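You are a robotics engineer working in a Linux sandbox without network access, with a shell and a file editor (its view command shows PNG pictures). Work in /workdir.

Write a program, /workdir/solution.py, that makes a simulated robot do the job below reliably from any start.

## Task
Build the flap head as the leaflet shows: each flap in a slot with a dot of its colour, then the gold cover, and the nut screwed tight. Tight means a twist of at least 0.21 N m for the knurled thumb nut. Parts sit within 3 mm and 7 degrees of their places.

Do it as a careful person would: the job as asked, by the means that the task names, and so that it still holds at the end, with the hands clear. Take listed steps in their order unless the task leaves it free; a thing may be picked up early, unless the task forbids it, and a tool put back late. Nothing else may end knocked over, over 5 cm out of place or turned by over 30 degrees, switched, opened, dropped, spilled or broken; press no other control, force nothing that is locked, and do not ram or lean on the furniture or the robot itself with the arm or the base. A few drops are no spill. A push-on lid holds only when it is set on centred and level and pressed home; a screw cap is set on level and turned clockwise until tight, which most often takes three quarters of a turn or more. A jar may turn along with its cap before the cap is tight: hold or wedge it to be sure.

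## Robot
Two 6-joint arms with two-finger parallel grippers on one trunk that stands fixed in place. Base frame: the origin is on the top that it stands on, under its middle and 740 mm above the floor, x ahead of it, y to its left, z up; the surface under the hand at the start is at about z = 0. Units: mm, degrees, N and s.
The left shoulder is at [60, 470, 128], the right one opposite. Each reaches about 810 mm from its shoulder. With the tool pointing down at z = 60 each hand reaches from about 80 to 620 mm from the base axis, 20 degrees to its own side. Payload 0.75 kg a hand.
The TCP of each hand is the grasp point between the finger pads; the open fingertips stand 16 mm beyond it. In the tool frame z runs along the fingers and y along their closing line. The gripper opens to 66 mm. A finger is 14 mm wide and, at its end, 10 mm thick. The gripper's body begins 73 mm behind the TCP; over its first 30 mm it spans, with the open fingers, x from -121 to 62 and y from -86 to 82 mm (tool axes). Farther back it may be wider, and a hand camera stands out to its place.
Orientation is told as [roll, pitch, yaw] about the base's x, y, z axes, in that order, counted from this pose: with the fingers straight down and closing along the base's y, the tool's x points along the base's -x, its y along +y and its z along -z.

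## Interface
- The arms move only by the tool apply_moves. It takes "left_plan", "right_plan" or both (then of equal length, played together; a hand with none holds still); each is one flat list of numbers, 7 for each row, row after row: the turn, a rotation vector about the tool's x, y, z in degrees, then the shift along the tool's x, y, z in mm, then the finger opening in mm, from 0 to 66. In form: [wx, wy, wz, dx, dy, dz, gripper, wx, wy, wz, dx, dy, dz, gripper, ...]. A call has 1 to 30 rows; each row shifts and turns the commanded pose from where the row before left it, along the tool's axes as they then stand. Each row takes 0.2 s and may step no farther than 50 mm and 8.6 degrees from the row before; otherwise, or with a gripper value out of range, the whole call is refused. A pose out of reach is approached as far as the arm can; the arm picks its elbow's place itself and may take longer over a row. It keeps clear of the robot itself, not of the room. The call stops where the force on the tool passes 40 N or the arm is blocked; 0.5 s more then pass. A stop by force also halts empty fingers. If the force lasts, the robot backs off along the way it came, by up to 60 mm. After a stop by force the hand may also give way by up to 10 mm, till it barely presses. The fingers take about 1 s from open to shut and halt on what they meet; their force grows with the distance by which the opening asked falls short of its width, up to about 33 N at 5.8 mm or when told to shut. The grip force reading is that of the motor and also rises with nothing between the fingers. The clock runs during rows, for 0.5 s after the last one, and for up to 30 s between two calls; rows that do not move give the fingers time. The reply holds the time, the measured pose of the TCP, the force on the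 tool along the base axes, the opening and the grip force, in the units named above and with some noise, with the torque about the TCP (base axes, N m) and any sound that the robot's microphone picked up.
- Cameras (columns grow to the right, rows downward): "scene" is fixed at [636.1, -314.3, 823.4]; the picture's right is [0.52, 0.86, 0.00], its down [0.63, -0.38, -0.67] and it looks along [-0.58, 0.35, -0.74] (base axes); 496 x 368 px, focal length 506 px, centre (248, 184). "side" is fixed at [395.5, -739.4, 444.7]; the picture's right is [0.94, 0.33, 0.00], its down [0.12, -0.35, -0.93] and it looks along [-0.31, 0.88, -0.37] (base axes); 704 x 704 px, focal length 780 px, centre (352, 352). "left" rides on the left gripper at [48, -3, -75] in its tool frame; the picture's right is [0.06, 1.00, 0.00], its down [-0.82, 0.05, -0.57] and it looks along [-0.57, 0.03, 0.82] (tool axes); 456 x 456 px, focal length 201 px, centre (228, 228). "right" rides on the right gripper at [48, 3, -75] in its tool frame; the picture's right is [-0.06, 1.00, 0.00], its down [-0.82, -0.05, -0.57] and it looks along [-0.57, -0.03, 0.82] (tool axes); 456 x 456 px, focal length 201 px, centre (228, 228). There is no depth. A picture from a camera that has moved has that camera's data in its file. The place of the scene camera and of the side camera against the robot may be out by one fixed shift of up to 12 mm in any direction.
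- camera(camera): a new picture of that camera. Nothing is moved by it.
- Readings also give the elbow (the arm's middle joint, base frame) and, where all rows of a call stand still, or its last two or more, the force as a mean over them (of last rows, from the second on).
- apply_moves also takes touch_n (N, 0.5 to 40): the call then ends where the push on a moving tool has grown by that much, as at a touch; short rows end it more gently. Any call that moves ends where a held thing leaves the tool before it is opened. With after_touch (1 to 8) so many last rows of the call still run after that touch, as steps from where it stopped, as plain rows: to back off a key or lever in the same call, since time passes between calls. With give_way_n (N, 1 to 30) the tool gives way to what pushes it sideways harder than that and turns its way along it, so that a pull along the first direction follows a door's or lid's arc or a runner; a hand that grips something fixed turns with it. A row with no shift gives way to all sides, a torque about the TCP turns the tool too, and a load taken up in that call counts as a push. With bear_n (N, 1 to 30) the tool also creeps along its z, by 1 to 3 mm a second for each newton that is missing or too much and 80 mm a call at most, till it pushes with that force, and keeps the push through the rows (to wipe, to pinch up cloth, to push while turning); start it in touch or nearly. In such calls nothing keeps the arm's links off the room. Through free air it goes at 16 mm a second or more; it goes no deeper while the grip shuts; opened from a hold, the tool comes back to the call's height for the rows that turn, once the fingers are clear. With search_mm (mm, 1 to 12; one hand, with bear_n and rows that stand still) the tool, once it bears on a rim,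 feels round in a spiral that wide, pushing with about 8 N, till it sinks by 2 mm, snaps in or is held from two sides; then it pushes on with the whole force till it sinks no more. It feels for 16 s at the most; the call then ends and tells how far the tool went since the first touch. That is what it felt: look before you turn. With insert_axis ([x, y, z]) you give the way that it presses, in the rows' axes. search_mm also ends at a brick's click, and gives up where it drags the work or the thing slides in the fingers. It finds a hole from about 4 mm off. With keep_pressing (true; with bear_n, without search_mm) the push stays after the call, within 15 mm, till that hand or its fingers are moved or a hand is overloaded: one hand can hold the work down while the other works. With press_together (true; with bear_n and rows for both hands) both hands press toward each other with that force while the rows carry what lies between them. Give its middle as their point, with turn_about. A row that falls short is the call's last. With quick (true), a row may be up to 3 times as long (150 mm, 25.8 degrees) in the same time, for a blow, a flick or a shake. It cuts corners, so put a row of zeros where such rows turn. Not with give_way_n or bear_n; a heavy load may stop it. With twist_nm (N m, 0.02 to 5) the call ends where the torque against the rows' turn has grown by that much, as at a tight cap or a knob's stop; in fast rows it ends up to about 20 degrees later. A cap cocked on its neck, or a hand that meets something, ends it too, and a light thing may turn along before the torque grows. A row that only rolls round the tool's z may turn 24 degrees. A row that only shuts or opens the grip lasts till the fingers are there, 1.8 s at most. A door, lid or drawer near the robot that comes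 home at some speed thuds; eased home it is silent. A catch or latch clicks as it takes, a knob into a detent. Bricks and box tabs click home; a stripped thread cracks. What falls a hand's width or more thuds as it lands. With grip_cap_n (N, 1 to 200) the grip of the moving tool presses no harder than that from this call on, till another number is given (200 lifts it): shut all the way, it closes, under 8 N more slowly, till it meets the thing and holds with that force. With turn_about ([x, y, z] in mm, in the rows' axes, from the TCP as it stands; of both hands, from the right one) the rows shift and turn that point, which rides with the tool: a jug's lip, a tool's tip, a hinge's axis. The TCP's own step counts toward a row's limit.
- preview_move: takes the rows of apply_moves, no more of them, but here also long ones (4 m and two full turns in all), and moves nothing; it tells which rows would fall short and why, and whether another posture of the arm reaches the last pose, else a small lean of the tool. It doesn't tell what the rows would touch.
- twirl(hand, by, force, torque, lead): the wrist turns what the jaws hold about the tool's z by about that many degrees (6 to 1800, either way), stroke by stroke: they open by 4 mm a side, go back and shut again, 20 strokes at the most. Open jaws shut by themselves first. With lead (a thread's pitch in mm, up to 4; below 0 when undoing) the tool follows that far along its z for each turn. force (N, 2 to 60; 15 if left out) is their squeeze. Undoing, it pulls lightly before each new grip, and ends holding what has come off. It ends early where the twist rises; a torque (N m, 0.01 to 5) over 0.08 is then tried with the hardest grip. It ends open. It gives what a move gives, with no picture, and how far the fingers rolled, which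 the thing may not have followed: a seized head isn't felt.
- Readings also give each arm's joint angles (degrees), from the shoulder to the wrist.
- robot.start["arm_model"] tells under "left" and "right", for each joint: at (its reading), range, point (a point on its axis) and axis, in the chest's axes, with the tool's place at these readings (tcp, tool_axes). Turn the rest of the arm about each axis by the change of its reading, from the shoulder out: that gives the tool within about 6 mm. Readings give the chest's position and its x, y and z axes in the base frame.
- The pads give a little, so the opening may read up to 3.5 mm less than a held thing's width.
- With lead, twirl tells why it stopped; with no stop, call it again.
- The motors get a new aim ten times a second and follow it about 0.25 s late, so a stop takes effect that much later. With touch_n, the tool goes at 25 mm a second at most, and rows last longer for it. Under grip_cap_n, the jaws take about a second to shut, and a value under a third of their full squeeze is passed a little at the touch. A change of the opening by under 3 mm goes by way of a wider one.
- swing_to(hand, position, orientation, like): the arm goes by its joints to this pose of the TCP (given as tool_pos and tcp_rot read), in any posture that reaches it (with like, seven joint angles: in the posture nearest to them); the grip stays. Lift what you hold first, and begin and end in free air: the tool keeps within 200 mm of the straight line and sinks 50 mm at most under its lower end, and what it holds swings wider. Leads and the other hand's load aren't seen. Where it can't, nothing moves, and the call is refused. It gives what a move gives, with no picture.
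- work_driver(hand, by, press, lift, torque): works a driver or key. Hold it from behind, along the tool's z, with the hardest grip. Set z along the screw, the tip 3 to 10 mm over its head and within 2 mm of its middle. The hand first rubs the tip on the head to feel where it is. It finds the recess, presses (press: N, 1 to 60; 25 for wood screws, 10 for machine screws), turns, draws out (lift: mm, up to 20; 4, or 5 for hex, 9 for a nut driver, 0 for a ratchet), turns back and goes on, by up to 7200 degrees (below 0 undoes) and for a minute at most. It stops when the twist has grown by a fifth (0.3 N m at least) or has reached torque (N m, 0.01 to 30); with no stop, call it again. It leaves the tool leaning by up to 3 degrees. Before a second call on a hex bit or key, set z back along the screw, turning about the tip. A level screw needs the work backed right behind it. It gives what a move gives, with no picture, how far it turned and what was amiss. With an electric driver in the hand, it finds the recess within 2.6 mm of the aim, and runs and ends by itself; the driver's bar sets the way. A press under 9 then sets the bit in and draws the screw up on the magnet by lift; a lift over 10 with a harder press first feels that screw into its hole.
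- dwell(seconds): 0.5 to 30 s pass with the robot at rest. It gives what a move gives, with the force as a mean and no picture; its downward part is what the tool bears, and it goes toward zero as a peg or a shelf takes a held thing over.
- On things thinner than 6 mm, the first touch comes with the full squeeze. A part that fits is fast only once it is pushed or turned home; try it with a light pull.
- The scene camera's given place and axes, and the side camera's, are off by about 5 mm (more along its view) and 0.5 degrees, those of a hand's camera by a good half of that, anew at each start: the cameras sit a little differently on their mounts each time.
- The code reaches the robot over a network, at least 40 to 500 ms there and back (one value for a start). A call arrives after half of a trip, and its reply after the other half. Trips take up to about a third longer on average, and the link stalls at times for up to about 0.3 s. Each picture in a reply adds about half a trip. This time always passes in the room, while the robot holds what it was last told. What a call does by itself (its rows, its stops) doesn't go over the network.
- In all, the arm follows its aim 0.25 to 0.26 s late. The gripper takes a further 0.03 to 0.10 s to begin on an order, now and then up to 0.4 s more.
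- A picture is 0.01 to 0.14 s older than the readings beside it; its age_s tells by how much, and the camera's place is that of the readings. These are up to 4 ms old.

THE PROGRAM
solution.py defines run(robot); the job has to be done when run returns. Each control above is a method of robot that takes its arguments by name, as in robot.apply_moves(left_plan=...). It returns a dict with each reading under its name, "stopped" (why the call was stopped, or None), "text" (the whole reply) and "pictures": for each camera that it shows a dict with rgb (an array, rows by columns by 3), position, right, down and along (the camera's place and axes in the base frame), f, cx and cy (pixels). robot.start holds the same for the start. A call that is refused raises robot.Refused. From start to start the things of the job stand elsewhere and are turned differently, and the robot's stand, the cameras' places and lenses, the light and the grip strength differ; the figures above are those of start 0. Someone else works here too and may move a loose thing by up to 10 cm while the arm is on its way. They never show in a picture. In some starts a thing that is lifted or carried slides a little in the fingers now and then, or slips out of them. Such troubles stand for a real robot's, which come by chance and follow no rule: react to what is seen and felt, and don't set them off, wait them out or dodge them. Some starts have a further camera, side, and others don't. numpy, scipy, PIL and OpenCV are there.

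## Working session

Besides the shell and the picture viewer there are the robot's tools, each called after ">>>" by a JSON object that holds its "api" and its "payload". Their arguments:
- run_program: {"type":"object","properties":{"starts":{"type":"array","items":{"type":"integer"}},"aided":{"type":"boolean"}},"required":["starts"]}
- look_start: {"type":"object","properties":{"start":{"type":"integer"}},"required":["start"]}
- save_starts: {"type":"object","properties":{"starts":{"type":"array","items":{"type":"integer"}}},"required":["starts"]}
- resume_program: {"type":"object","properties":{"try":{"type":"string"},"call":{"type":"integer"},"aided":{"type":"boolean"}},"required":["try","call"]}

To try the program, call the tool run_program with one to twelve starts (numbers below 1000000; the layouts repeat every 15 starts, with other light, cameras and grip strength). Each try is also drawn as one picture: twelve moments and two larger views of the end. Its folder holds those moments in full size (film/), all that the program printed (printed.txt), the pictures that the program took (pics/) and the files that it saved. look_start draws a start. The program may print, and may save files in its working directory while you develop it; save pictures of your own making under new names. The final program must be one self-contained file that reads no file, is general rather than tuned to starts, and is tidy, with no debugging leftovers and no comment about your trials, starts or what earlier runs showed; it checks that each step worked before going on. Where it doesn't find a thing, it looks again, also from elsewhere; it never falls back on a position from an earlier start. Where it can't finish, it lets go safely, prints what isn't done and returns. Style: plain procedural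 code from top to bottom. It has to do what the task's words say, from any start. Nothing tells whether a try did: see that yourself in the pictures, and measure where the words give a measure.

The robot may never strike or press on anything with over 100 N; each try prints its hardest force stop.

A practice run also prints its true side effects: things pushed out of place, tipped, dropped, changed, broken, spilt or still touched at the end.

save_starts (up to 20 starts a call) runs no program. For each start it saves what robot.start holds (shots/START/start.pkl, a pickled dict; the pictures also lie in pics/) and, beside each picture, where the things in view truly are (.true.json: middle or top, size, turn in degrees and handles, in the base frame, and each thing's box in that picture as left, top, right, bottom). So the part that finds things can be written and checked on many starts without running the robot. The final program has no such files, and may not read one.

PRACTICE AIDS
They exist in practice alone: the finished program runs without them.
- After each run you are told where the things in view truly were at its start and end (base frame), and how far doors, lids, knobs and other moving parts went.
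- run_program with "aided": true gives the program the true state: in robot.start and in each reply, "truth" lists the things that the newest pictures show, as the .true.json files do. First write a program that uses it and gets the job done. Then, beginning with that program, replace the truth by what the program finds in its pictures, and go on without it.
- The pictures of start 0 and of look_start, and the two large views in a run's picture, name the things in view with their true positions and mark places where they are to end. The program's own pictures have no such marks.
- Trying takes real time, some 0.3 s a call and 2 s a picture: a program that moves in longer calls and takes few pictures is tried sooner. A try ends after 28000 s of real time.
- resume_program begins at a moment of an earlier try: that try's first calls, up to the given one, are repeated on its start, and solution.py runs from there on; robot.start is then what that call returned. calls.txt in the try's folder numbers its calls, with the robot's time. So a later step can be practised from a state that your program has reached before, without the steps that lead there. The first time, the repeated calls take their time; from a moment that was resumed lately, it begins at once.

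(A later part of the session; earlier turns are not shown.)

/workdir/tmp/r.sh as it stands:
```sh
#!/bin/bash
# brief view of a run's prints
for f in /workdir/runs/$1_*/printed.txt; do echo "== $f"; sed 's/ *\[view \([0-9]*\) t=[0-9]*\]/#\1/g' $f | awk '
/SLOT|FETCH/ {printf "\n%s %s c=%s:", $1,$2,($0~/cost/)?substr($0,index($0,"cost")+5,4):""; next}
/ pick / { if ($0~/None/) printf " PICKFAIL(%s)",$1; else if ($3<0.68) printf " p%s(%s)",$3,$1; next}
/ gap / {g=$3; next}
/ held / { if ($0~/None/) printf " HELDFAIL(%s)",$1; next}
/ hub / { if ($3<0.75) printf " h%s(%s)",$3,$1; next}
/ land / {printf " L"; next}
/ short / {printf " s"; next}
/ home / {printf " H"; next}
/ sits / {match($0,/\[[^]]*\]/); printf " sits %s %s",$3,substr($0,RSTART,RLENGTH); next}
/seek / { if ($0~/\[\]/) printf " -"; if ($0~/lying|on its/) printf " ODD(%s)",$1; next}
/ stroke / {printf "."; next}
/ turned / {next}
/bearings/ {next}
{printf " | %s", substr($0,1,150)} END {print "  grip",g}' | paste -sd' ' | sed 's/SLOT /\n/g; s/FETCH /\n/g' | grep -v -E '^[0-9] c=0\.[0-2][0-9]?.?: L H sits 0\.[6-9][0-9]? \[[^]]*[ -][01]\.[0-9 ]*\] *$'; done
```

>>> {"api": "run_program", "payload": {"starts": [7,3,1,2,4,5]}}

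```text
start 7: the program ran to its end; ended at 289 s after 154 calls; force stops 0; side effects: flap is still touched; picture: runs/019_start7/film.png
truly, at the start (base frame, mm): red abrasive flap middle [210.0, 151.0, 26.0], turned 15.0 degrees; green abrasive flap middle [137.0, 179.0, 26.0], turned 15.0 degrees; blue abrasive flap middle [272.0, 167.0, 26.0], turned 15.0 degrees; red abrasive flap middle [160.0, 90.0, 26.0], turned 15.0 degrees; green abrasive flap middle [222.0, 107.0, 26.0], turned 15.0 degrees; blue abrasive flap middle [199.0, 196.0, 26.0], turned 15.0 degrees; red abrasive flap middle [261.0, 212.0, 26.0], turned 15.0 degrees; green abrasive flap middle [284.0, 123.0, 26.0], turned 15.0 degrees; blue abrasive flap middle [149.0, 135.0, 26.0], turned 15.0 degrees; gold cover disc middle [3.0, -255.0, 5.0], turned -103.0 degrees; knurled thumb nut middle [146.0, -251.0, 8.0], turned -79.0 degrees; cream flap holder middle [210.0, 151.0, 8.0], turned -75.0 degrees; leaflet middle [488.0, -29.0, 133.0], turned -100.0 degrees
truly, at the end (base frame, mm): red abrasive flap middle [167.0, -108.0, 57.0], turned -60.0 degrees; green abrasive flap middle [112.0, -98.0, 57.0], turned -140.0 degrees; blue abrasive flap middle [272.0, 168.0, 26.0], turned 13.0 degrees; red abrasive flap middle [102.0, -70.0, 57.0], turned 180.0 degrees; green abrasive flap middle [221.0, 108.0, 26.0], turned 14.0 degrees; blue abrasive flap middle [199.0, 198.0, 26.0], turned 14.0 degrees; red abrasive flap middle [167.0, -32.0, 57.0], turned 60.0 degrees; green abrasive flap middle [278.0, 406.0, 237.0], turned -60.0 degrees; blue abrasive flap middle [148.0, 138.0, 26.0], turned 14.0 degrees; gold cover disc middle [3.0, -255.0, 5.0], turned -103.0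 degrees; knurled thumb nut middle [146.0, -251.0, 8.0], turned -79.0 degrees; cream flap holder middle [210.0, 153.0, 8.0], turned -76.0 degrees; leaflet middle [488.0, -29.0, 133.0], turned -100.0 degrees
16 -0.36 -0.18  0.17]
      [view 29 t=165]   pick 0.87 [ 0.16  0.08 -0.16  0.11  0.4  -0.68]
   gap 10.6 33.1 [-0.39 -0.07 -0.1   1.42 -0.91 -1.44]
      [view 30 t=169]   held [ 0.28  0.11  0.17 -0.13 -0.04  0.49]
      [view 31 t=172]   hub 0.99 [ 0.04  0.04 -0.03  2.61  0.13 -0.04]
      [view 32 t=174]   hub 0.97 [ 0.04 -0.02 -0.05  0.34 -0.2  -0.1 ]
   land 0 [ 1.31  1.14 -9.23] [0.4, -3.0, 4.6] None
   home [ 0.08 -0.03  0.98] [1.7, -4.3, 14.1] None
      [view 33 t=185]   sits 0.69 [0.35 0.09 0.4 ] [-0.07  1.26 -0.8 ]
      [view 34 t=192]seek green flap left [('upright', 0.67, array([152.45, 184.07,  27.76])), ('upright', 0.6, array([298.53, 121.65,  22.46])), ('upright', 0.56, array([235.26, 107.96,  23.85]))]
SLOT 1 green flap [152.45 184.07  27.76] cost 0.07 [  0. -15.   0.]
      [view 35 t=199]   pick 0.76 [-0.42  0.06 -1.53 -4.34  1.63 -1.21]
      [view 36 t=202]   pick 0.81 [ 0.08 -0.33 -0.06 -0.05  0.13  0.17]
      [view 37 t=204]   pick 0.81 [-0.1   0.05 -0.36 -0.1   0.18 -0.52]
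   gap 11.0 32.9 [-0.51 -0.39 -0.61  0.45 -0.99  0.29]
      [view 38 t=209]   held [ 0.09  0.13  0.06 -0.23 -0.19  0.52]
      [view 39 t=217]   hub 0.95 [ 0.14  0.02  0.26 -2.47  2.08 -0.04]
      [view 40 t=225]   hub 0.86 [-0.02  0.04 -0.04  0.23 -0.25  0.08]
   land 0 [ 0.19 -1.55  1.47] [1.1, -9.2, 12.1] None
   land 1 [-0.75  1.26 -4.13] [0.1, -0.8, 4.6] None
   home [-0.95  1.47  2.21] [-0.7, 1.9, 7.0] None
   home [-0.58  1.48  0.44] [0.6, -3.4, 12.8] None
      [view 41 t=242]   sits 0.65 [ 0.25 -0.09  0.06] [0.05 1.15 0.99]
      [view 42 t=247]seek green flap left [('upright', 0.6, array([298.68, 121.66,  21.77])), ('upright', 0.57, array([235.61, 107.61,  23.06]))]
SLOT 4 green flap [298.68 121.66  21.77] cost 0.08 [  0. -15.   0.]
      [view 43 t=254]   pick 0.78 [ 0.33  0.19 -0.17 -3.25  5.01  3.91]
      [view 44 t=256]   pick 0.83 [ 0.03 -0.28  0.11 -0.16 -0.13  0.01]
      [view 45 t=258]   pick 0.82 [-0.27 -0.07 -0.06 -0.22  0.04 -0.47]
   gap 10.7 32.9 [-0.45 -0.19  0.13  0.28  0.78  0.45]
      [view 46 t=262]   held [ 0.39  0.4  -0.11 -0.1   0.08  0.49]
      [view 47 t=267]   hub 0.94 [-0.27 -0.08 -0.17 -0.08 -2.6   0.21]
      [view 48 t=271]   hub 0.87 [-0.02 -0.1  -0.02  0.18 -0.07 -0.23]
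   land 0 [-1.9   1.07 -3.02] [0.5, -7.0, 3.6] None
   home [-2.07  0.34  2.71] [0.0, -3.3, 3.6] None
   home [-1.87 -0.12  2.8 ] [-1.6, 8.7, 2.2] None
   home [-1.74 -0.01  2.59] [-1.1, -2.4, 9.1] None
Not done: 5 of the flaps, the cover and the nut

start 3: the program ran to its end; ended at 713 s after 374 calls; force stops 0; side effects: none; picture: runs/019_start3/film.png
truly, at the start (base frame, mm): red abrasive flap middle [77.0, -162.0, 26.0], turned 166.0 degrees; green abrasive flap middle [127.0, -223.0, 26.0], turned 166.0 degrees; blue abrasive flap middle [15.0, -146.0, 26.0], turned 166.0 degrees; red abrasive flap middle [150.0, -134.0, 26.0], turned 166.0 degrees; green abrasive flap middle [88.0, -118.0, 26.0], turned 166.0 degrees; blue abrasive flap middle [65.0, -207.0, 26.0], turned 166.0 degrees; red abrasive flap middle [3.0, -191.0, 26.0], turned 166.0 degrees; green abrasive flap middle [26.0, -102.0, 26.0], turned 166.0 degrees; blue abrasive flap middle [139.0, -178.0, 26.0], turned 166.0 degrees; gold cover disc middle [247.0, 143.0, 5.0], turned 127.0 degrees; knurled thumb nut middle [103.0, 126.0, 8.0], turned 107.0 degrees; sample clevis pin middle [155.0, 630.0, 38.0], turned 110.0 degrees; new element middle [215.0, -630.0, 15.0], turned 90.0 degrees; black pin block middle [155.0, 630.0, 9.0], turned 86.0 degrees; cream flap holder middle [77.0, -162.0, 8.0], turned 76.0 degrees
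truly, at the end (base frame, mm): red abrasive flap middle [133.0, 58.0, 57.0], turned 120.0 degrees; green abrasive flap middle [188.0, 48.0, 57.0], turned 40.0 degrees; blue abrasive flap middle [188.0, -8.0, 57.0], turned -40.0 degrees; red abrasive flap middle [198.0, 20.0, 57.0], turned 0.0 degrees; green abrasive flap middle [114.0, 35.0, 57.0], turned 160.0 degrees; blue abrasive flap middle [163.0, 63.0, 58.0], turned 80.0 degrees; red abrasive flap middle [133.0, -17.0, 57.0], turned -120.0 degrees; green abrasive flap middle [163.0, -23.0, 57.0], turned -80.0 degrees; blue abrasive flap middle [114.0, 5.0, 57.0], turned -160.0 degrees; gold cover disc middle [156.0, 20.0, 81.0], turned 124.0 degrees; knurled thumb nut middle [155.0, 20.0, 93.0], turned 51.0 degrees; new element middle [215.0, -630.0, 15.0], turned 90.0 degrees; sample clevis pin middle [155.0, 630.0, 38.0], turned 110.0 degrees; black pin block middle [155.0, 630.0, 9.0], turned 86.0 degrees; cream flap holder middle [76.0, -166.0, 8.0], turned 75.0 degrees
-0.4  -0.   -0.03  0.05  0.16]
      [view 87 t=383]   hub 1.0 [-0.28  0.01  0.02 -0.8   0.22 -0.83]
      [view 88 t=388]   hub 0.99 [0.15 0.06 0.04 0.5  0.05 0.45]
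   land 0 [ 0.09  0.62 -2.39] [0.0, -2.6, 6.2] None
   short [ 0.5   0.35 -1.84] 5.3 3
   land 1 [-0.39  0.86 -7.32] [-1.3, -0.9, 3.7] None
   home [-0.44  1.2   0.37] [1.2, -0.7, 3.5] None
      [view 89 t=400]   sits 0.88 [0.34 0.65 0.31] [-0.66 -0.54 -0.  ]
      [view 90 t=402]seek nut left [('upright', 0.8, array([109.32, 126.94,  15.48]))]
FETCH nut [109.32 126.94  15.48] cost 0.06
      [view 91 t=407]   pick 0.95 [ 0.07 -0.27 -0.   -2.51 -0.77 -2.95]
      [view 92 t=408]   pick 0.96 [ 0.08  0.06 -0.   -0.11 -0.06 -0.59]
      [view 93 t=410]   pick 0.97 [-0.05  0.   -0.   -0.38 -0.22 -0.46]
   gap 29.9 21.0 [ 0.13 -0.43 -0.25 -0.37 -1.22 -0.55]
      [view 94 t=414]   held [ 0.2  -0.4   0.02  0.43 -0.   -4.35]
      [view 95 t=419]   hub 0.88 [-0.27  0.12  0.01 -0.1   0.22 -0.22]
      [view 96 t=424]   hub 0.87 [-0.12  0.14 -0.02  0.6   0.06  0.24]
   land 0 [-0.22 -1.31 -0.8 ] [-1.2, -0.2, 8.0] None
   land 1 [-1.77  0.32 -5.44] [-0.7, 0.3, 4.5] None
   stroke True [159.61  20.24 108.14] 31.4 0.08169252007700116
   turned 154.58574162776625 0.14109110155739896 [161.52  20.95 106.26] None
   stroke True [159.54  20.76 108.34] 30.6 0.07535144961755484
   turned 154.41812662075648 0.15179166629185042 [161.68  20.8  106.79] None
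   stroke True [159.73  21.14 108.78] 31.3 0.10372928719534255
   turned 154.57316579170686 0.13504791556759055 [161.14  21.36 107.14] None
   stroke True [160.37  23.06 109.98] 30.6 0.07661106145992637
   turned 154.57542109817058 0.16072958025144843 [160.43  22.33 108.98] None
   stroke True [160.85  24.9  107.55] 31.1 0.07388003583759532
   turned 154.5472957415361 0.118604803441558 [159.07  23.85 106.06] None
   stroke True [160.25  21.76 108.19] 30.9 0.06044416773756229
   turned 154.77995438842962 0.07227698625133623 [161.41  21.17 107.68] None
   stroke True [159.92  22.19 105.99] 30.9 0.07714665745747402
   fix aim after: stopped in row 30 (left hand): the torque grew by the amount asked; the commanded pose is now the measured one
   turned 50.396877145536074 0.0035926656412710307 [159.8   21.73 105.2 ] None
   stroke False [162.08  20.49 105.86] 30.5 0.08591907664777201
   tight -19.32958948675136 0.38079057542622785 0.0768788594587002
      [view 97 t=707]   sits 0.92 [-0.61  0.09  0.03] [ 0.77  0.55 -0.  ]
The flap head is built and its nut is tight.

start 1: the program ran to its end; ended at 228 s after 124 calls; force stops 0; side effects: flap is still touched; picture: runs/019_start1/film.png
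truly, at the start (base frame, mm): red abrasive flap middle [91.0, -159.0, 26.0], turned -167.0 degrees; green abrasive flap middle [164.0, -189.0, 26.0], turned -167.0 degrees; blue abrasive flap middle [29.0, -173.0, 26.0], turned -167.0 degrees; red abrasive flap middle [143.0, -99.0, 26.0], turned -167.0 degrees; green abrasive flap middle [81.0, -114.0, 26.0], turned -167.0 degrees; blue abrasive flap middle [102.0, -204.0, 26.0], turned -167.0 degrees; red abrasive flap middle [40.0, -218.0, 26.0], turned -167.0 degrees; green abrasive flap middle [19.0, -129.0, 26.0], turned -167.0 degrees; blue abrasive flap middle [154.0, -144.0, 26.0], turned -167.0 degrees; gold cover disc middle [232.0, 252.0, 5.0], turned 121.0 degrees; knurled thumb nut middle [43.0, 215.0, 8.0], turned 117.0 degrees; new element middle [215.0, -580.0, 15.0], turned 90.0 degrees; sample clevis pin middle [155.0, 680.0, 38.0], turned 110.0 degrees; black pin block middle [155.0, 680.0, 9.0], turned 86.0 degrees
truly, at the end (base frame, mm): red abrasive flap middle [198.0, 70.0, 57.0], turned 0.0 degrees; green abrasive flap middle [284.0, -407.0, 235.0], turned 61.0 degrees; blue abrasive flap middle [29.0, -173.0, 26.0], turned -167.0 degrees; red abrasive flap middle [134.0, 108.0, 57.0], turned 120.0 degrees; green abrasive flap middle [81.0, -113.0, 26.0], turned -167.0 degrees; blue abrasive flap middle [102.0, -203.0, 26.0], turned -167.0 degrees; red abrasive flap middle [133.0, 33.0, 57.0], turned -120.0 degrees; green abrasive flap middle [18.0, -128.0, 26.0], turned -167.0 degrees; blue abrasive flap middle [154.0, -144.0, 26.0], turned -167.0 degrees; gold cover disc middle [232.0, 252.0, 5.0], turned 121.0 degrees; knurled thumb nut middle [43.0, 215.0, 8.0], turned 117.0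 degrees; new element middle [215.0, -580.0, 15.0], turned 90.0 degrees; sample clevis pin middle [155.0, 680.0, 38.0], turned 110.0 degrees; black pin block middle [155.0, 680.0, 9.0], turned 86.0 degrees; cream flap holder middle [91.0, -158.0, 8.0], turned 103.0 degrees; clear filter bowl middle [185.0, -780.0, 92.0], turned 90.0 degrees
[view 22 t=108]   hub 0.88 [ 0.01 -0.03 -0.01  0.26 -0.26  0.42]
   land 0 [-0.63  1.22 -0.96] [1.6, 5.2, 11.9] None
   land 1 [-0.24  0.17 -3.5 ] [0.8, 2.7, 4.5] None
   home [0.4  0.05 1.07] [0.4, -1.7, 6.4] None
      [view 23 t=122]   sits 0.71 [0.13 0.27 0.02] [-0.12  0.91 -0.55]
      [view 24 t=127]seek red flap right [('upright', 0.6, array([  32.5 , -214.6 ,   27.66]))]
SLOT 6 red flap [  32.5  -214.6    27.66] cost 0.02 [ 0. -5.  0.]
      [view 25 t=134]   pick 0.84 [-0.47 -0.46 -0.28  1.05  2.51  0.04]
      [view 26 t=136]   pick 0.85 [ 0.07 -0.13  0.14 -0.25 -0.26 -0.4 ]
      [view 27 t=139]   pick 0.81 [-0.01  0.07  0.31 -0.2   0.06 -1.04]
   gap 10.7 32.5 [-0.06 -0.18  0.4  -0.45  1.3  -1.45]
      [view 28 t=143]   held [ 0.09 -0.12 -0.26 -0.2   0.26  0.63]
      [view 29 t=146]   hub 0.98 [-0.25 -0.3  -0.09  0.94  0.12 -0.01]
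      [view 30 t=148]   hub 0.93 [ 0.03  0.01 -0.   -0.07  0.    0.04]
   land 0 [ 0.92  0.48 -6.71] [1.0, 2.9, 3.7] None
   home [1.03 1.22 1.21] [0.8, 3.9, 10.0] None
      [view 31 t=159]   sits 0.67 [0.43 0.24 0.21] [-0.17  1.58 -0.62]
      [view 32 t=166]seek green flap right [('upright', 0.65, array([ 157.32, -188.39,   24.88])), ('upright', 0.66, array([  12.53, -123.01,   24.64])), ('upright', 0.63, array([  75.87, -110.48,   25.44]))]
SLOT 1 green flap [ 157.32 -188.39   24.88] cost 0.08 [  0. -15.   0.]
      [view 33 t=173]   pick 0.78 [-0.91 -0.35 -0.15 -0.7   0.64  2.24]
      [view 34 t=175]   pick 0.85 [ 0.21  0.31  0.08 -0.67  0.15  1.45]
      [view 35 t=177]   pick 0.81 [ 0.1  -0.45  0.27  0.05  0.03 -0.91]
   gap 10.7 32.7 [ 0.06 -0.52  0.22  0.3  -0.4  -0.92]
      [view 36 t=181]   held [ 0.17 -0.35 -0.1   0.18  0.27  0.85]
      [view 37 t=189]   hub 0.95 [ 0.62  0.    0.05 -0.67  0.98 -0.28]
      [view 38 t=194]   hub 0.86 [-0.12  0.1  -0.06  0.22 -0.04 -0.15]
   short [0.71 0.82 0.14] 3.2 3
   land 0 [ 1.01  0.83 -0.08] [3.0, 13.1, 4.7] None
   short [ 0.72  0.61 -0.5 ] 3.1 3
   land 1 [ 0.73  0.72 -0.61] [2.9, 14.0, 4.7] None
   short [-0.15  1.62  3.8 ] 2.3 3
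   land 2 [0.21 1.63 0.85] [2.2, 6.7, 4.1] None
   fix aim after: stopped in row 3 (right hand): it sank and bears again, or is held from two sides; the commanded pose is now the measured one
   land 3 [  1.12   1.23 -23.9 ] [0.9, 7.8, 1.6] None
   home [1.23 1.35 8.23] [0.8, 1.2, 14.8] None
   home [1.3  1.24 7.46] [0.2, -2.4, 16.4] None
   home [1.63 1.17 6.06] [0.5, -1.6, 17.0] None
Not done: 6 of the flaps, the cover and the nut

start 2: the program ran to its end; ended at 152 s after 79 calls; force stops 0; side effects: flap is still touched; picture: runs/019_start2/film.png
truly, at the start (base frame, mm): red abrasive flap middle [63.0, -186.0, 26.0], turned -169.0 degrees; green abrasive flap middle [135.0, -219.0, 26.0], turned -169.0 degrees; blue abrasive flap middle [0.0, -198.0, 26.0], turned -169.0 degrees; red abrasive flap middle [118.0, -129.0, 26.0], turned -169.0 degrees; green abrasive flap middle [55.0, -141.0, 26.0], turned -169.0 degrees; blue abrasive flap middle [72.0, -231.0, 26.0], turned -169.0 degrees; red abrasive flap middle [9.0, -243.0, 26.0], turned -169.0 degrees; green abrasive flap middle [-8.0, -153.0, 26.0], turned -169.0 degrees; blue abrasive flap middle [126.0, -174.0, 26.0], turned -169.0 degrees; gold cover disc middle [261.0, 134.0, 5.0], turned 55.0 degrees; knurled thumb nut middle [136.0, 215.0, 8.0], turned 60.0 degrees; sample clevis pin middle [155.0, 630.0, 38.0], turned 110.0 degrees; black pin block middle [155.0, 630.0, 9.0], turned 86.0 degrees; new element middle [215.0, -630.0, 15.0], turned 90.0 degrees
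truly, at the end (base frame, mm): red abrasive flap middle [199.0, 20.0, 58.0], turned 0.0 degrees; green abrasive flap middle [135.0, -221.0, 26.0], turned -169.0 degrees; blue abrasive flap middle [1.0, -199.0, 26.0], turned -169.0 degrees; red abrasive flap middle [291.0, -411.0, 241.0], turned 61.0 degrees; green abrasive flap middle [55.0, -142.0, 26.0], turned -169.0 degrees; blue abrasive flap middle [72.0, -233.0, 26.0], turned -169.0 degrees; red abrasive flap middle [9.0, -244.0, 26.0], turned -169.0 degrees; green abrasive flap middle [-8.0, -154.0, 26.0], turned -170.0 degrees; blue abrasive flap middle [127.0, -176.0, 26.0], turned -169.0 degrees; gold cover disc middle [261.0, 134.0, 5.0], turned 55.0 degrees; knurled thumb nut middle [136.0, 215.0, 8.0], turned 60.0 degrees; sample clevis pin middle [155.0, 630.0, 38.0], turned 110.0 degrees; new element middle [215.0, -630.0, 15.0], turned 90.0 degrees; black pin block middle [155.0, 630.0, 9.0], turned 86.0 degrees; cream flap holder middle [64.0, -188.0, 8.0], turned 101.0 degrees
  fix aim after: None
      [view 0 t=5]      [view 1 t=7]      [view 2 t=11]      [view 3 t=15]bearings left [ 0.   -0.13 -0.2  -0.97 -1.92  0.28] [ -2.83 158.71  16.96] [0, 1, 2, 0, 1, 2, 0, 1, 2]
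   fix aim after: None
      [view 4 t=24]      [view 5 t=28]      [view 6 t=31]      [view 7 t=36]bearings right [ 0.   -0.12  0.02  1.38  1.23 -0.03] [ -1.75 148.44  21.8 ] [0, 1, 2, 0, 1, 2, 0, 1, 2]
      [view 8 t=39]seek red flap right [('upright', 0.6, array([  46.78, -180.14,   21.24])), ('upright', 0.59, array([ 103.71, -123.56,   20.59]))]
SLOT 0 red flap [  46.78 -180.14   21.24] cost 0.02 [ 0. -5.  0.]
      [view 9 t=46]   pick 0.87 [ 0.65 -0.98  0.09 -2.48  8.56  4.41]
      [view 10 t=48]   pick 0.89 [-0.03 -0.03 -0.32 -0.45 -0.07 -0.03]
      [view 11 t=55]   pick 0.79 [ 0.52 -0.06  0.49 -0.61  0.04 -0.63]
   gap 10.8 22.6 [ 0.48 -0.78  0.55  0.02 -1.82  0.12]
      [view 12 t=59]   held [-0.43 -0.65 -0.29  1.39  0.03  0.23]
      [view 13 t=66]   hub 1.0 [-0.29 -0.5  -0.07 -0.04  1.69 -1.19]
      [view 14 t=71]   hub 1.0 [ 0.06  0.03  0.01 -0.19  0.22  0.29]
   land 0 [0.64 3.86 0.98] [1.7, 4.8, 13.8] None
   land 1 [-0.32  0.13 -7.91] [1.0, 2.2, 3.9] None
   home [ 0.48  0.06 -0.05] [-0.9, 3.1, 11.1] None
      [view 15 t=84]   sits 0.81 [0.33 0.04 1.2 ] [-0.01  0.3   0.74]
      [view 16 t=90]seek red flap right [('upright', 0.58, array([ 103.89, -125.22,   21.12]))]
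SLOT 3 red flap [ 103.89 -125.22   21.12] cost 0.02 [ 0. -5.  0.]
      [view 17 t=97]   pick 0.81 [ 1.26 -0.78  0.11  0.25  7.35  3.9 ]
      [view 18 t=100]   pick 0.87 [-0.3  -0.21 -0.48 -0.7   0.05  0.84]
      [view 19 t=106]   pick 0.89 [ 0.39  0.14  0.44 -0.57 -0.23 -0.71]
   gap 11.3 23.1 [ 0.67 -1.04  0.54  1.74 -1.39 -1.53]
      [view 20 t=110]   held [-0.89  0.21 -0.33 -0.1  -0.14  0.06]
      [view 21 t=114]   hub 0.29 [-0.25  2.25  0.26 -1.28 -2.29  0.34]
      [view 22 t=121]   hub 0.13 [-0.63  1.89 -0.04 -0.25 -0.49 -3.71]
   land 0 [-0.84  2.26 -0.02] [0.7, 8.7, 12.7] None
   land 1 [0.45 0.12 0.02] [1.2, 7.7, 12.8] None
   land 2 [ 0.65 -0.14 -0.08] [1.4, 7.0, 12.7] None
   fix aim after: stopped in row 3 (right hand): it sank and bears again, or is held from two sides; the commanded pose is now the measured one
   land 3 [-4.6   6.23 -9.57] [0.9, 7.2, 2.3] None
   home [-6.59  6.34  8.98] [-1.7, 5.9, 12.0] None
   home [-6.52  5.95  7.44] [-3.8, -4.6, 11.2] None
   home [-6.69  6.26  6.3 ] [-3.2, 3.5, 15.7] None
Not done: 8 of the flaps, the cover and the nut

start 4: the program ran to its end; ended at 282 s after 146 calls; force stops 0; side effects: flap is still touched; picture: runs/019_start4/film.png
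truly, at the start (base frame, mm): red abrasive flap middle [101.0, -148.0, 26.0], turned -176.0 degrees; green abrasive flap middle [168.0, -190.0, 26.0], turned -176.0 degrees; blue abrasive flap middle [37.0, -152.0, 26.0], turned -176.0 degrees; red abrasive flap middle [162.0, -98.0, 26.0], turned -176.0 degrees; green abrasive flap middle [98.0, -102.0, 26.0], turned -176.0 degrees; blue abrasive flap middle [104.0, -194.0, 26.0], turned -176.0 degrees; red abrasive flap middle [40.0, -198.0, 26.0], turned -176.0 degrees; green abrasive flap middle [34.0, -106.0, 26.0], turned -176.0 degrees; blue abrasive flap middle [165.0, -144.0, 26.0], turned -176.0 degrees; gold cover disc middle [138.0, 202.0, 5.0], turned 96.0 degrees; knurled thumb nut middle [21.0, 212.0, 8.0], turned 109.0 degrees; new element middle [165.0, -580.0, 15.0], turned 90.0 degrees; cream flap holder middle [101.0, -148.0, 8.0], turned 94.0 degrees; sample clevis pin middle [105.0, 680.0, 38.0], turned 110.0 degrees
truly, at the end (base frame, mm): red abrasive flap middle [148.0, 70.0, 57.0], turned 0.0 degrees; green abrasive flap middle [138.0, 98.0, 57.0], turned 40.0 degrees; blue abrasive flap middle [37.0, -157.0, 26.0], turned -176.0 degrees; red abrasive flap middle [83.0, 108.0, 58.0], turned 120.0 degrees; green abrasive flap middle [289.0, -415.0, 235.0], turned 60.0 degrees; blue abrasive flap middle [104.0, -198.0, 26.0], turned -176.0 degrees; red abrasive flap middle [83.0, 32.0, 57.0], turned -120.0 degrees; green abrasive flap middle [34.0, -111.0, 26.0], turned -176.0 degrees; blue abrasive flap middle [164.0, -147.0, 26.0], turned -175.0 degrees; gold cover disc middle [138.0, 202.0, 5.0], turned 96.0 degrees; knurled thumb nut middle [21.0, 212.0, 8.0], turned 109.0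 degrees; new element middle [165.0, -580.0, 15.0], turned 90.0 degrees; sample clevis pin middle [105.0, 680.0, 38.0], turned 110.0 degrees; cream flap holder middle [101.0, -152.0, 8.0], turned 94.0 degrees; black pin block middle [105.0, 680.0, 9.0], turned 86.0 degrees
85 [ 0.23  0.04 -0.2  -2.35  3.51 -0.41]
      [view 26 t=150]   pick 0.85 [-0.09 -0.11  0.27 -0.18 -0.36 -0.47]
      [view 27 t=153]   pick 0.83 [ 0.26 -0.26  0.15 -0.34 -0.21 -0.45]
   gap 10.9 33.3 [ 0.6  -0.44  0.17  2.05 -1.15  0.46]
      [view 28 t=157]   held [-0.47  0.24  0.07  0.24 -0.15  0.12]
      [view 29 t=160]   hub 0.89 [-0.26 -0.55  0.01  2.41  1.    0.19]
      [view 30 t=167]   hub 0.8 [ 0.06 -0.09 -0.02  0.04  0.17  0.03]
   land 0 [-0.8   0.63 -9.01] [-0.7, 2.2, 3.9] None
   home [-0.52  0.42  1.06] [-0.5, 7.8, 11.9] None
      [view 31 t=178]   sits 0.74 [0.23 0.2  0.08] [-0.02  1.33  1.41]
      [view 32 t=184]seek green flap right [('upright', 0.64, array([ 151.94, -188.65,   24.24])), ('upright', 0.59, array([  16.42, -104.43,   23.25])), ('upright', 0.62, array([  81.12, -100.39,   25.18]))]
SLOT 1 green flap [ 151.94 -188.65   24.24] cost 0.06 [  0. -15.   0.]
      [view 33 t=191]   pick 0.81 [-0.18 -0.11 -0.53 -3.56  1.72  3.21]
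      [view 34 t=193]   pick 0.81 [ 0.27  0.09  0.22 -0.59 -0.13  1.37]
      [view 35 t=195]   pick 0.76 [-0.15 -0.48  0.1  -0.19  0.26 -0.63]
   gap 10.4 33.0 [ 0.01 -0.23  0.28  1.11 -1.51  0.1 ]
      [view 36 t=201]   held [-0.28  0.72 -0.17  0.43  0.07 -0.33]
      [view 37 t=208]   hub 0.96 [ 0.69  0.46  0.07 -2.86  0.55 -0.02]
      [view 38 t=217]   hub 0.86 [ 0.04  0.03  0.14  0.22 -0.52  0.34]
   land 0 [ 0.22  0.44 -8.42] [0.8, 1.3, 3.7] None
   home [0.36 0.67 0.15] [-0.1, 0.1, 8.4] None
      [view 39 t=229]   sits 0.71 [-0.12 -0.09  0.67] [ 0.37 -0.75  1.37]
      [view 40 t=234]seek green flap right [('upright', 0.62, array([  16.48, -104.72,   23.5 ])), ('upright', 0.62, array([  81.16, -100.62,   25.42]))]
SLOT 4 green flap [  81.16 -100.62   25.42] cost 0.11 [  0. -15.   0.]
      [view 41 t=242]   pick 0.8 [ 1.11 -0.31  0.97 -2.22  2.97  1.44]
      [view 42 t=244]   pick 0.87 [-0.24  0.12  0.1  -0.25  0.1  -0.46]
      [view 43 t=246]   pick 0.83 [ 0.31 -0.21  0.14 -0.09 -0.2  -0.42]
   gap 10.8 33.2 [ 0.25 -0.45  0.19  0.76 -1.86 -0.31]
      [view 44 t=252]   held [-0.39  0.7  -0.08 -0.28 -0.01  0.66]
      [view 45 t=257]   hub 0.91 [-0.78  0.01 -0.23  1.23 -1.91 -0.64]
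      [view 46 t=264]   hub 0.82 [ 0.   -0.09 -0.08 -0.05  0.26  0.26]
   land 0 [ 0.8  -0.14 -8.48] [1.3, 3.5, 4.1] None
   home [0.76 0.94 2.63] [2.3, 6.2, 12.2] None
   home [0.55 1.23 2.54] [0.7, 6.0, 13.8] None
   home [0.51 1.35 2.6 ] [0.7, -10.8, 10.6] None
Not done: 5 of the flaps, the cover and the nut

start 5: the program ran to its end; ended at 725 s after 381 calls; force stops 0; side effects: none; picture: runs/019_start5/film.png
truly, at the start (base frame, mm): red abrasive flap middle [99.0, -161.0, 26.0], turned -172.0 degrees; green abrasive flap middle [168.0, -198.0, 26.0], turned -172.0 degrees; blue abrasive flap middle [35.0, -169.0, 26.0], turned -172.0 degrees; red abrasive flap middle [156.0, -106.0, 26.0], turned -172.0 degrees; green abrasive flap middle [93.0, -115.0, 26.0], turned -172.0 degrees; blue abrasive flap middle [105.0, -206.0, 26.0], turned -172.0 degrees; red abrasive flap middle [42.0, -215.0, 26.0], turned -172.0 degrees; green abrasive flap middle [29.0, -124.0, 26.0], turned -172.0 degrees; blue abrasive flap middle [162.0, -152.0, 26.0], turned -172.0 degrees; gold cover disc middle [271.0, 227.0, 5.0], turned 78.0 degrees; knurled thumb nut middle [114.0, 149.0, 8.0], turned 94.0 degrees; sample clevis pin middle [155.0, 630.0, 38.0], turned 110.0 degrees; black pin block middle [155.0, 630.0, 9.0], turned 86.0 degrees; cream flap holder middle [99.0, -161.0, 8.0], turned 98.0 degrees
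truly, at the end (base frame, mm): red abrasive flap middle [198.0, 20.0, 57.0], turned 0.0 degrees; green abrasive flap middle [189.0, 48.0, 58.0], turned 40.0 degrees; blue abrasive flap middle [114.0, 5.0, 57.0], turned -160.0 degrees; red abrasive flap middle [133.0, 58.0, 58.0], turned 120.0 degrees; green abrasive flap middle [114.0, 35.0, 58.0], turned 160.0 degrees; blue abrasive flap middle [188.0, -8.0, 57.0], turned -40.0 degrees; red abrasive flap middle [133.0, -18.0, 57.0], turned -120.0 degrees; green abrasive flap middle [162.0, -23.0, 57.0], turned -80.0 degrees; blue abrasive flap middle [163.0, 63.0, 58.0], turned 80.0 degrees; gold cover disc middle [155.0, 19.0, 81.0], turned 50.0 degrees; knurled thumb nut middle [155.0, 20.0, 93.0], turned 95.0 degrees; sample clevis pin middle [155.0, 630.0, 38.0], turned 110.0 degrees; new element middle [215.0, -630.0, 15.0], turned 90.0 degrees; black pin block middle [155.0, 630.0, 9.0], turned 86.0 degrees; cream flap holder middle [99.0, -162.0, 8.0], turned 98.0 degrees
ick 0.83 [ 0.46 -0.24  0.   -0.27 -0.25 -0.28]
   gap 54.7 33.0 [ 0.33 -0.82 -0.03 -0.01  0.15 -0.99]
      [view 86 t=406]   held [ 0.17 -0.28  0.    0.46 -0.02  0.69]
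      [view 87 t=409]   hub 1.0 [-0.22 -0.02  0.02  0.29  0.35 -1.14]
      [view 88 t=414]   hub 0.97 [-0.07  0.   -0.01 -0.35  0.02  0.52]
   land 0 [ 0.85 -0.36 -5.06] [0.2, -1.6, 2.6] None
   home [ 0.64  0.15 -0.95] [0.9, -1.7, 5.1] None
      [view 89 t=423]   sits 0.8 [-0.3  -0.24  0.63] [-0.77 -0.16  0.  ]
      [view 90 t=426]seek nut left [('upright', 0.81, array([113.04, 144.7 ,  14.94]))]
FETCH nut [113.04 144.7   14.94] cost 0.01
      [view 91 t=429]   pick 0.8 [-0.   -0.05 -0.01  0.67 -2.09 -3.19]
      [view 92 t=431]   pick 0.82 [-0.07 -0.07  0.    0.39 -0.04 -0.55]
      [view 93 t=432]   pick 0.89 [-0.32  0.41  0.01 -0.22 -0.47 -0.69]
   gap 30.8 33.1 [-0.35  0.74  0.12 -1.01  0.12 -0.63]
      [view 94 t=436]   held [ 0.07 -1.78  0.01  1.78 -0.08  1.32]
      [view 95 t=441]   hub 0.89 [ 0.17 -0.07  0.03 -0.03 -0.44  0.37]
      [view 96 t=447]   hub 0.82 [-0.19  0.    0.01  0.08  0.27  0.08]
   land 0 [-0.21  0.39 -2.69] [0.3, -1.0, 4.0] None
   stroke True [151.11  12.92 108.97] 30.6 0.12674159150170017
   turned 154.6764985542888 0.0937429378401105 [152.4   13.32 107.6 ] None
   stroke True [151.05  13.27 110.03] 30.1 0.0983496955491697
   turned 155.07889169940353 0.13171644154204865 [152.14  13.41 108.68] None
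   stroke True [151.31  13.73 109.85] 31.0 0.09450620527804944
   turned 154.89596919464051 0.15958780379643936 [151.93  13.72 108.63] None
   stroke True [151.94  17.11 108.74] 30.3 0.10916505297838201
   turned 154.35548391740357 0.1402640832807636 [149.48  17.06 108.01] None
   stroke True [151.69  15.43 107.8 ] 31.0 0.14721493777838082
   turned 154.47600976116843 0.16406910809127456 [150.77  15.18 106.78] None
   stroke True [151.03  13.2  110.  ] 30.5 0.13725120140271718
   turned 154.16273705542756 0.1125820644845133 [152.04  14.   108.3 ] None
   stroke True [151.41  14.43 109.53] 30.8 0.06890868106065794
   fix aim after: stopped in row 22 (left hand): the torque grew by the amount asked; the commanded pose is now the measured one
   turned 19.604163674855076 0.05328771844215178 [151.39  14.64 109.06] None
   stroke False [151.43  14.73 106.85] 29.8 0.1243029891871448
   tight -27.80686745195859 0.37833350977023616 0.1167340210827634
      [view 97 t=720]   sits 0.78 [ 0.    0.54 -1.27] [ 0.13  0.53 -0.  ]
The flap head is built and its nut is tight.
```

```bash
cd /workdir; tmp/r.sh 019
```

```text
== /workdir/runs/019_start1/printed.txt
 |    fix aim after: None |    fix aim after: None 
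3 c=0.07: L L H sits 0.71 [0.13 0.27 0.02] 
1 c=0.08: s L s L s L L H H H | Not done: 6 of the flaps, the cover and the nut  grip 32.7
== /workdir/runs/019_start2/printed.txt
 |    fix aim after: None |    fix aim after: None 
0 c=0.02: L L H sits 0.81 [0.33 0.04 1.2 ] 
3 c=0.02: h0.29(#21) h0.13(#22) L L L L H H H | Not done: 8 of the flaps, the cover and the nut  grip 23.1
== /workdir/runs/019_start3/printed.txt
 |    fix aim after: None |    fix aim after: None 
8 c=0.03: L H sits 0.69 [ 0.2   0.2  -0.25] - - 
cover c=0.01: L s L H sits 0.88 [0.34 0.65 0.31] 
nut c=0.06: L L....... |    fix aim after: stopped in row 30 (left hand): the torque grew by the amount asked; the commanded pose is now the measured one. |    tight -19.32958948675136 0.38079057542622785 0.0768788594587002 sits 0.92 [-0.61  0.09  0.03] | The flap head is built and its nut is tight.  grip 21.0
== /workdir/runs/019_start4/printed.txt
 |    fix aim after: None |    fix aim after: None 
3 c=0.06: L L H H sits 0.65 [0.31 0.28 1.04] 
6 c=0.31: L H sits 0.74 [0.23 0.2  0.08] 
4 c=0.11: L H H H | Not done: 5 of the flaps, the cover and the nut  grip 33.2
== /workdir/runs/019_start5/printed.txt
 |    fix aim after: None |    fix aim after: None 
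3 c=0.07: L L H sits 0.75 [0.4  0.05 1.26] 
1 c=0.02: L L H sits 0.63 [ 0.47 -0.26  0.78] 
4 c=0.02: L L H sits 0.68 [ 0.48 -0.12  1.05] 
5 c=0.03: L L L L sits 0.67 [ 0.35  0.24 -0.05] 
8 c=0.02: L H sits 0.69 [ 0.36  0.09 -0.11] - - 
cover c=0.0: L H sits 0.8 [-0.3  -0.24  0.63] 
nut c=0.01: L....... |    fix aim after: stopped in row 22 (left hand): the torque grew by the amount asked; the commanded pose is now the measured one. |    tight -27.80686745195859 0.37833350977023616 0.1167340210827634 sits 0.78 [ 0.    0.54 -1.27] | The flap head is built and its nut is tight.  grip 33.1
== /workdir/runs/019_start7/printed.txt
 |    fix aim after: None |    fix aim after: None - - 
0 c=0.07: L L L L sits 0.79 [ 0.25 -0.23  0.18] 
3 c=0.08: L L H sits 0.74 [ 0.22  0.01 -0.14] 
1 c=0.07: L L H H sits 0.65 [ 0.25 -0.09  0.06] 
4 c=0.08: L H H H | Not done: 5 of the flaps, the cover and the nut  grip 32.9
```

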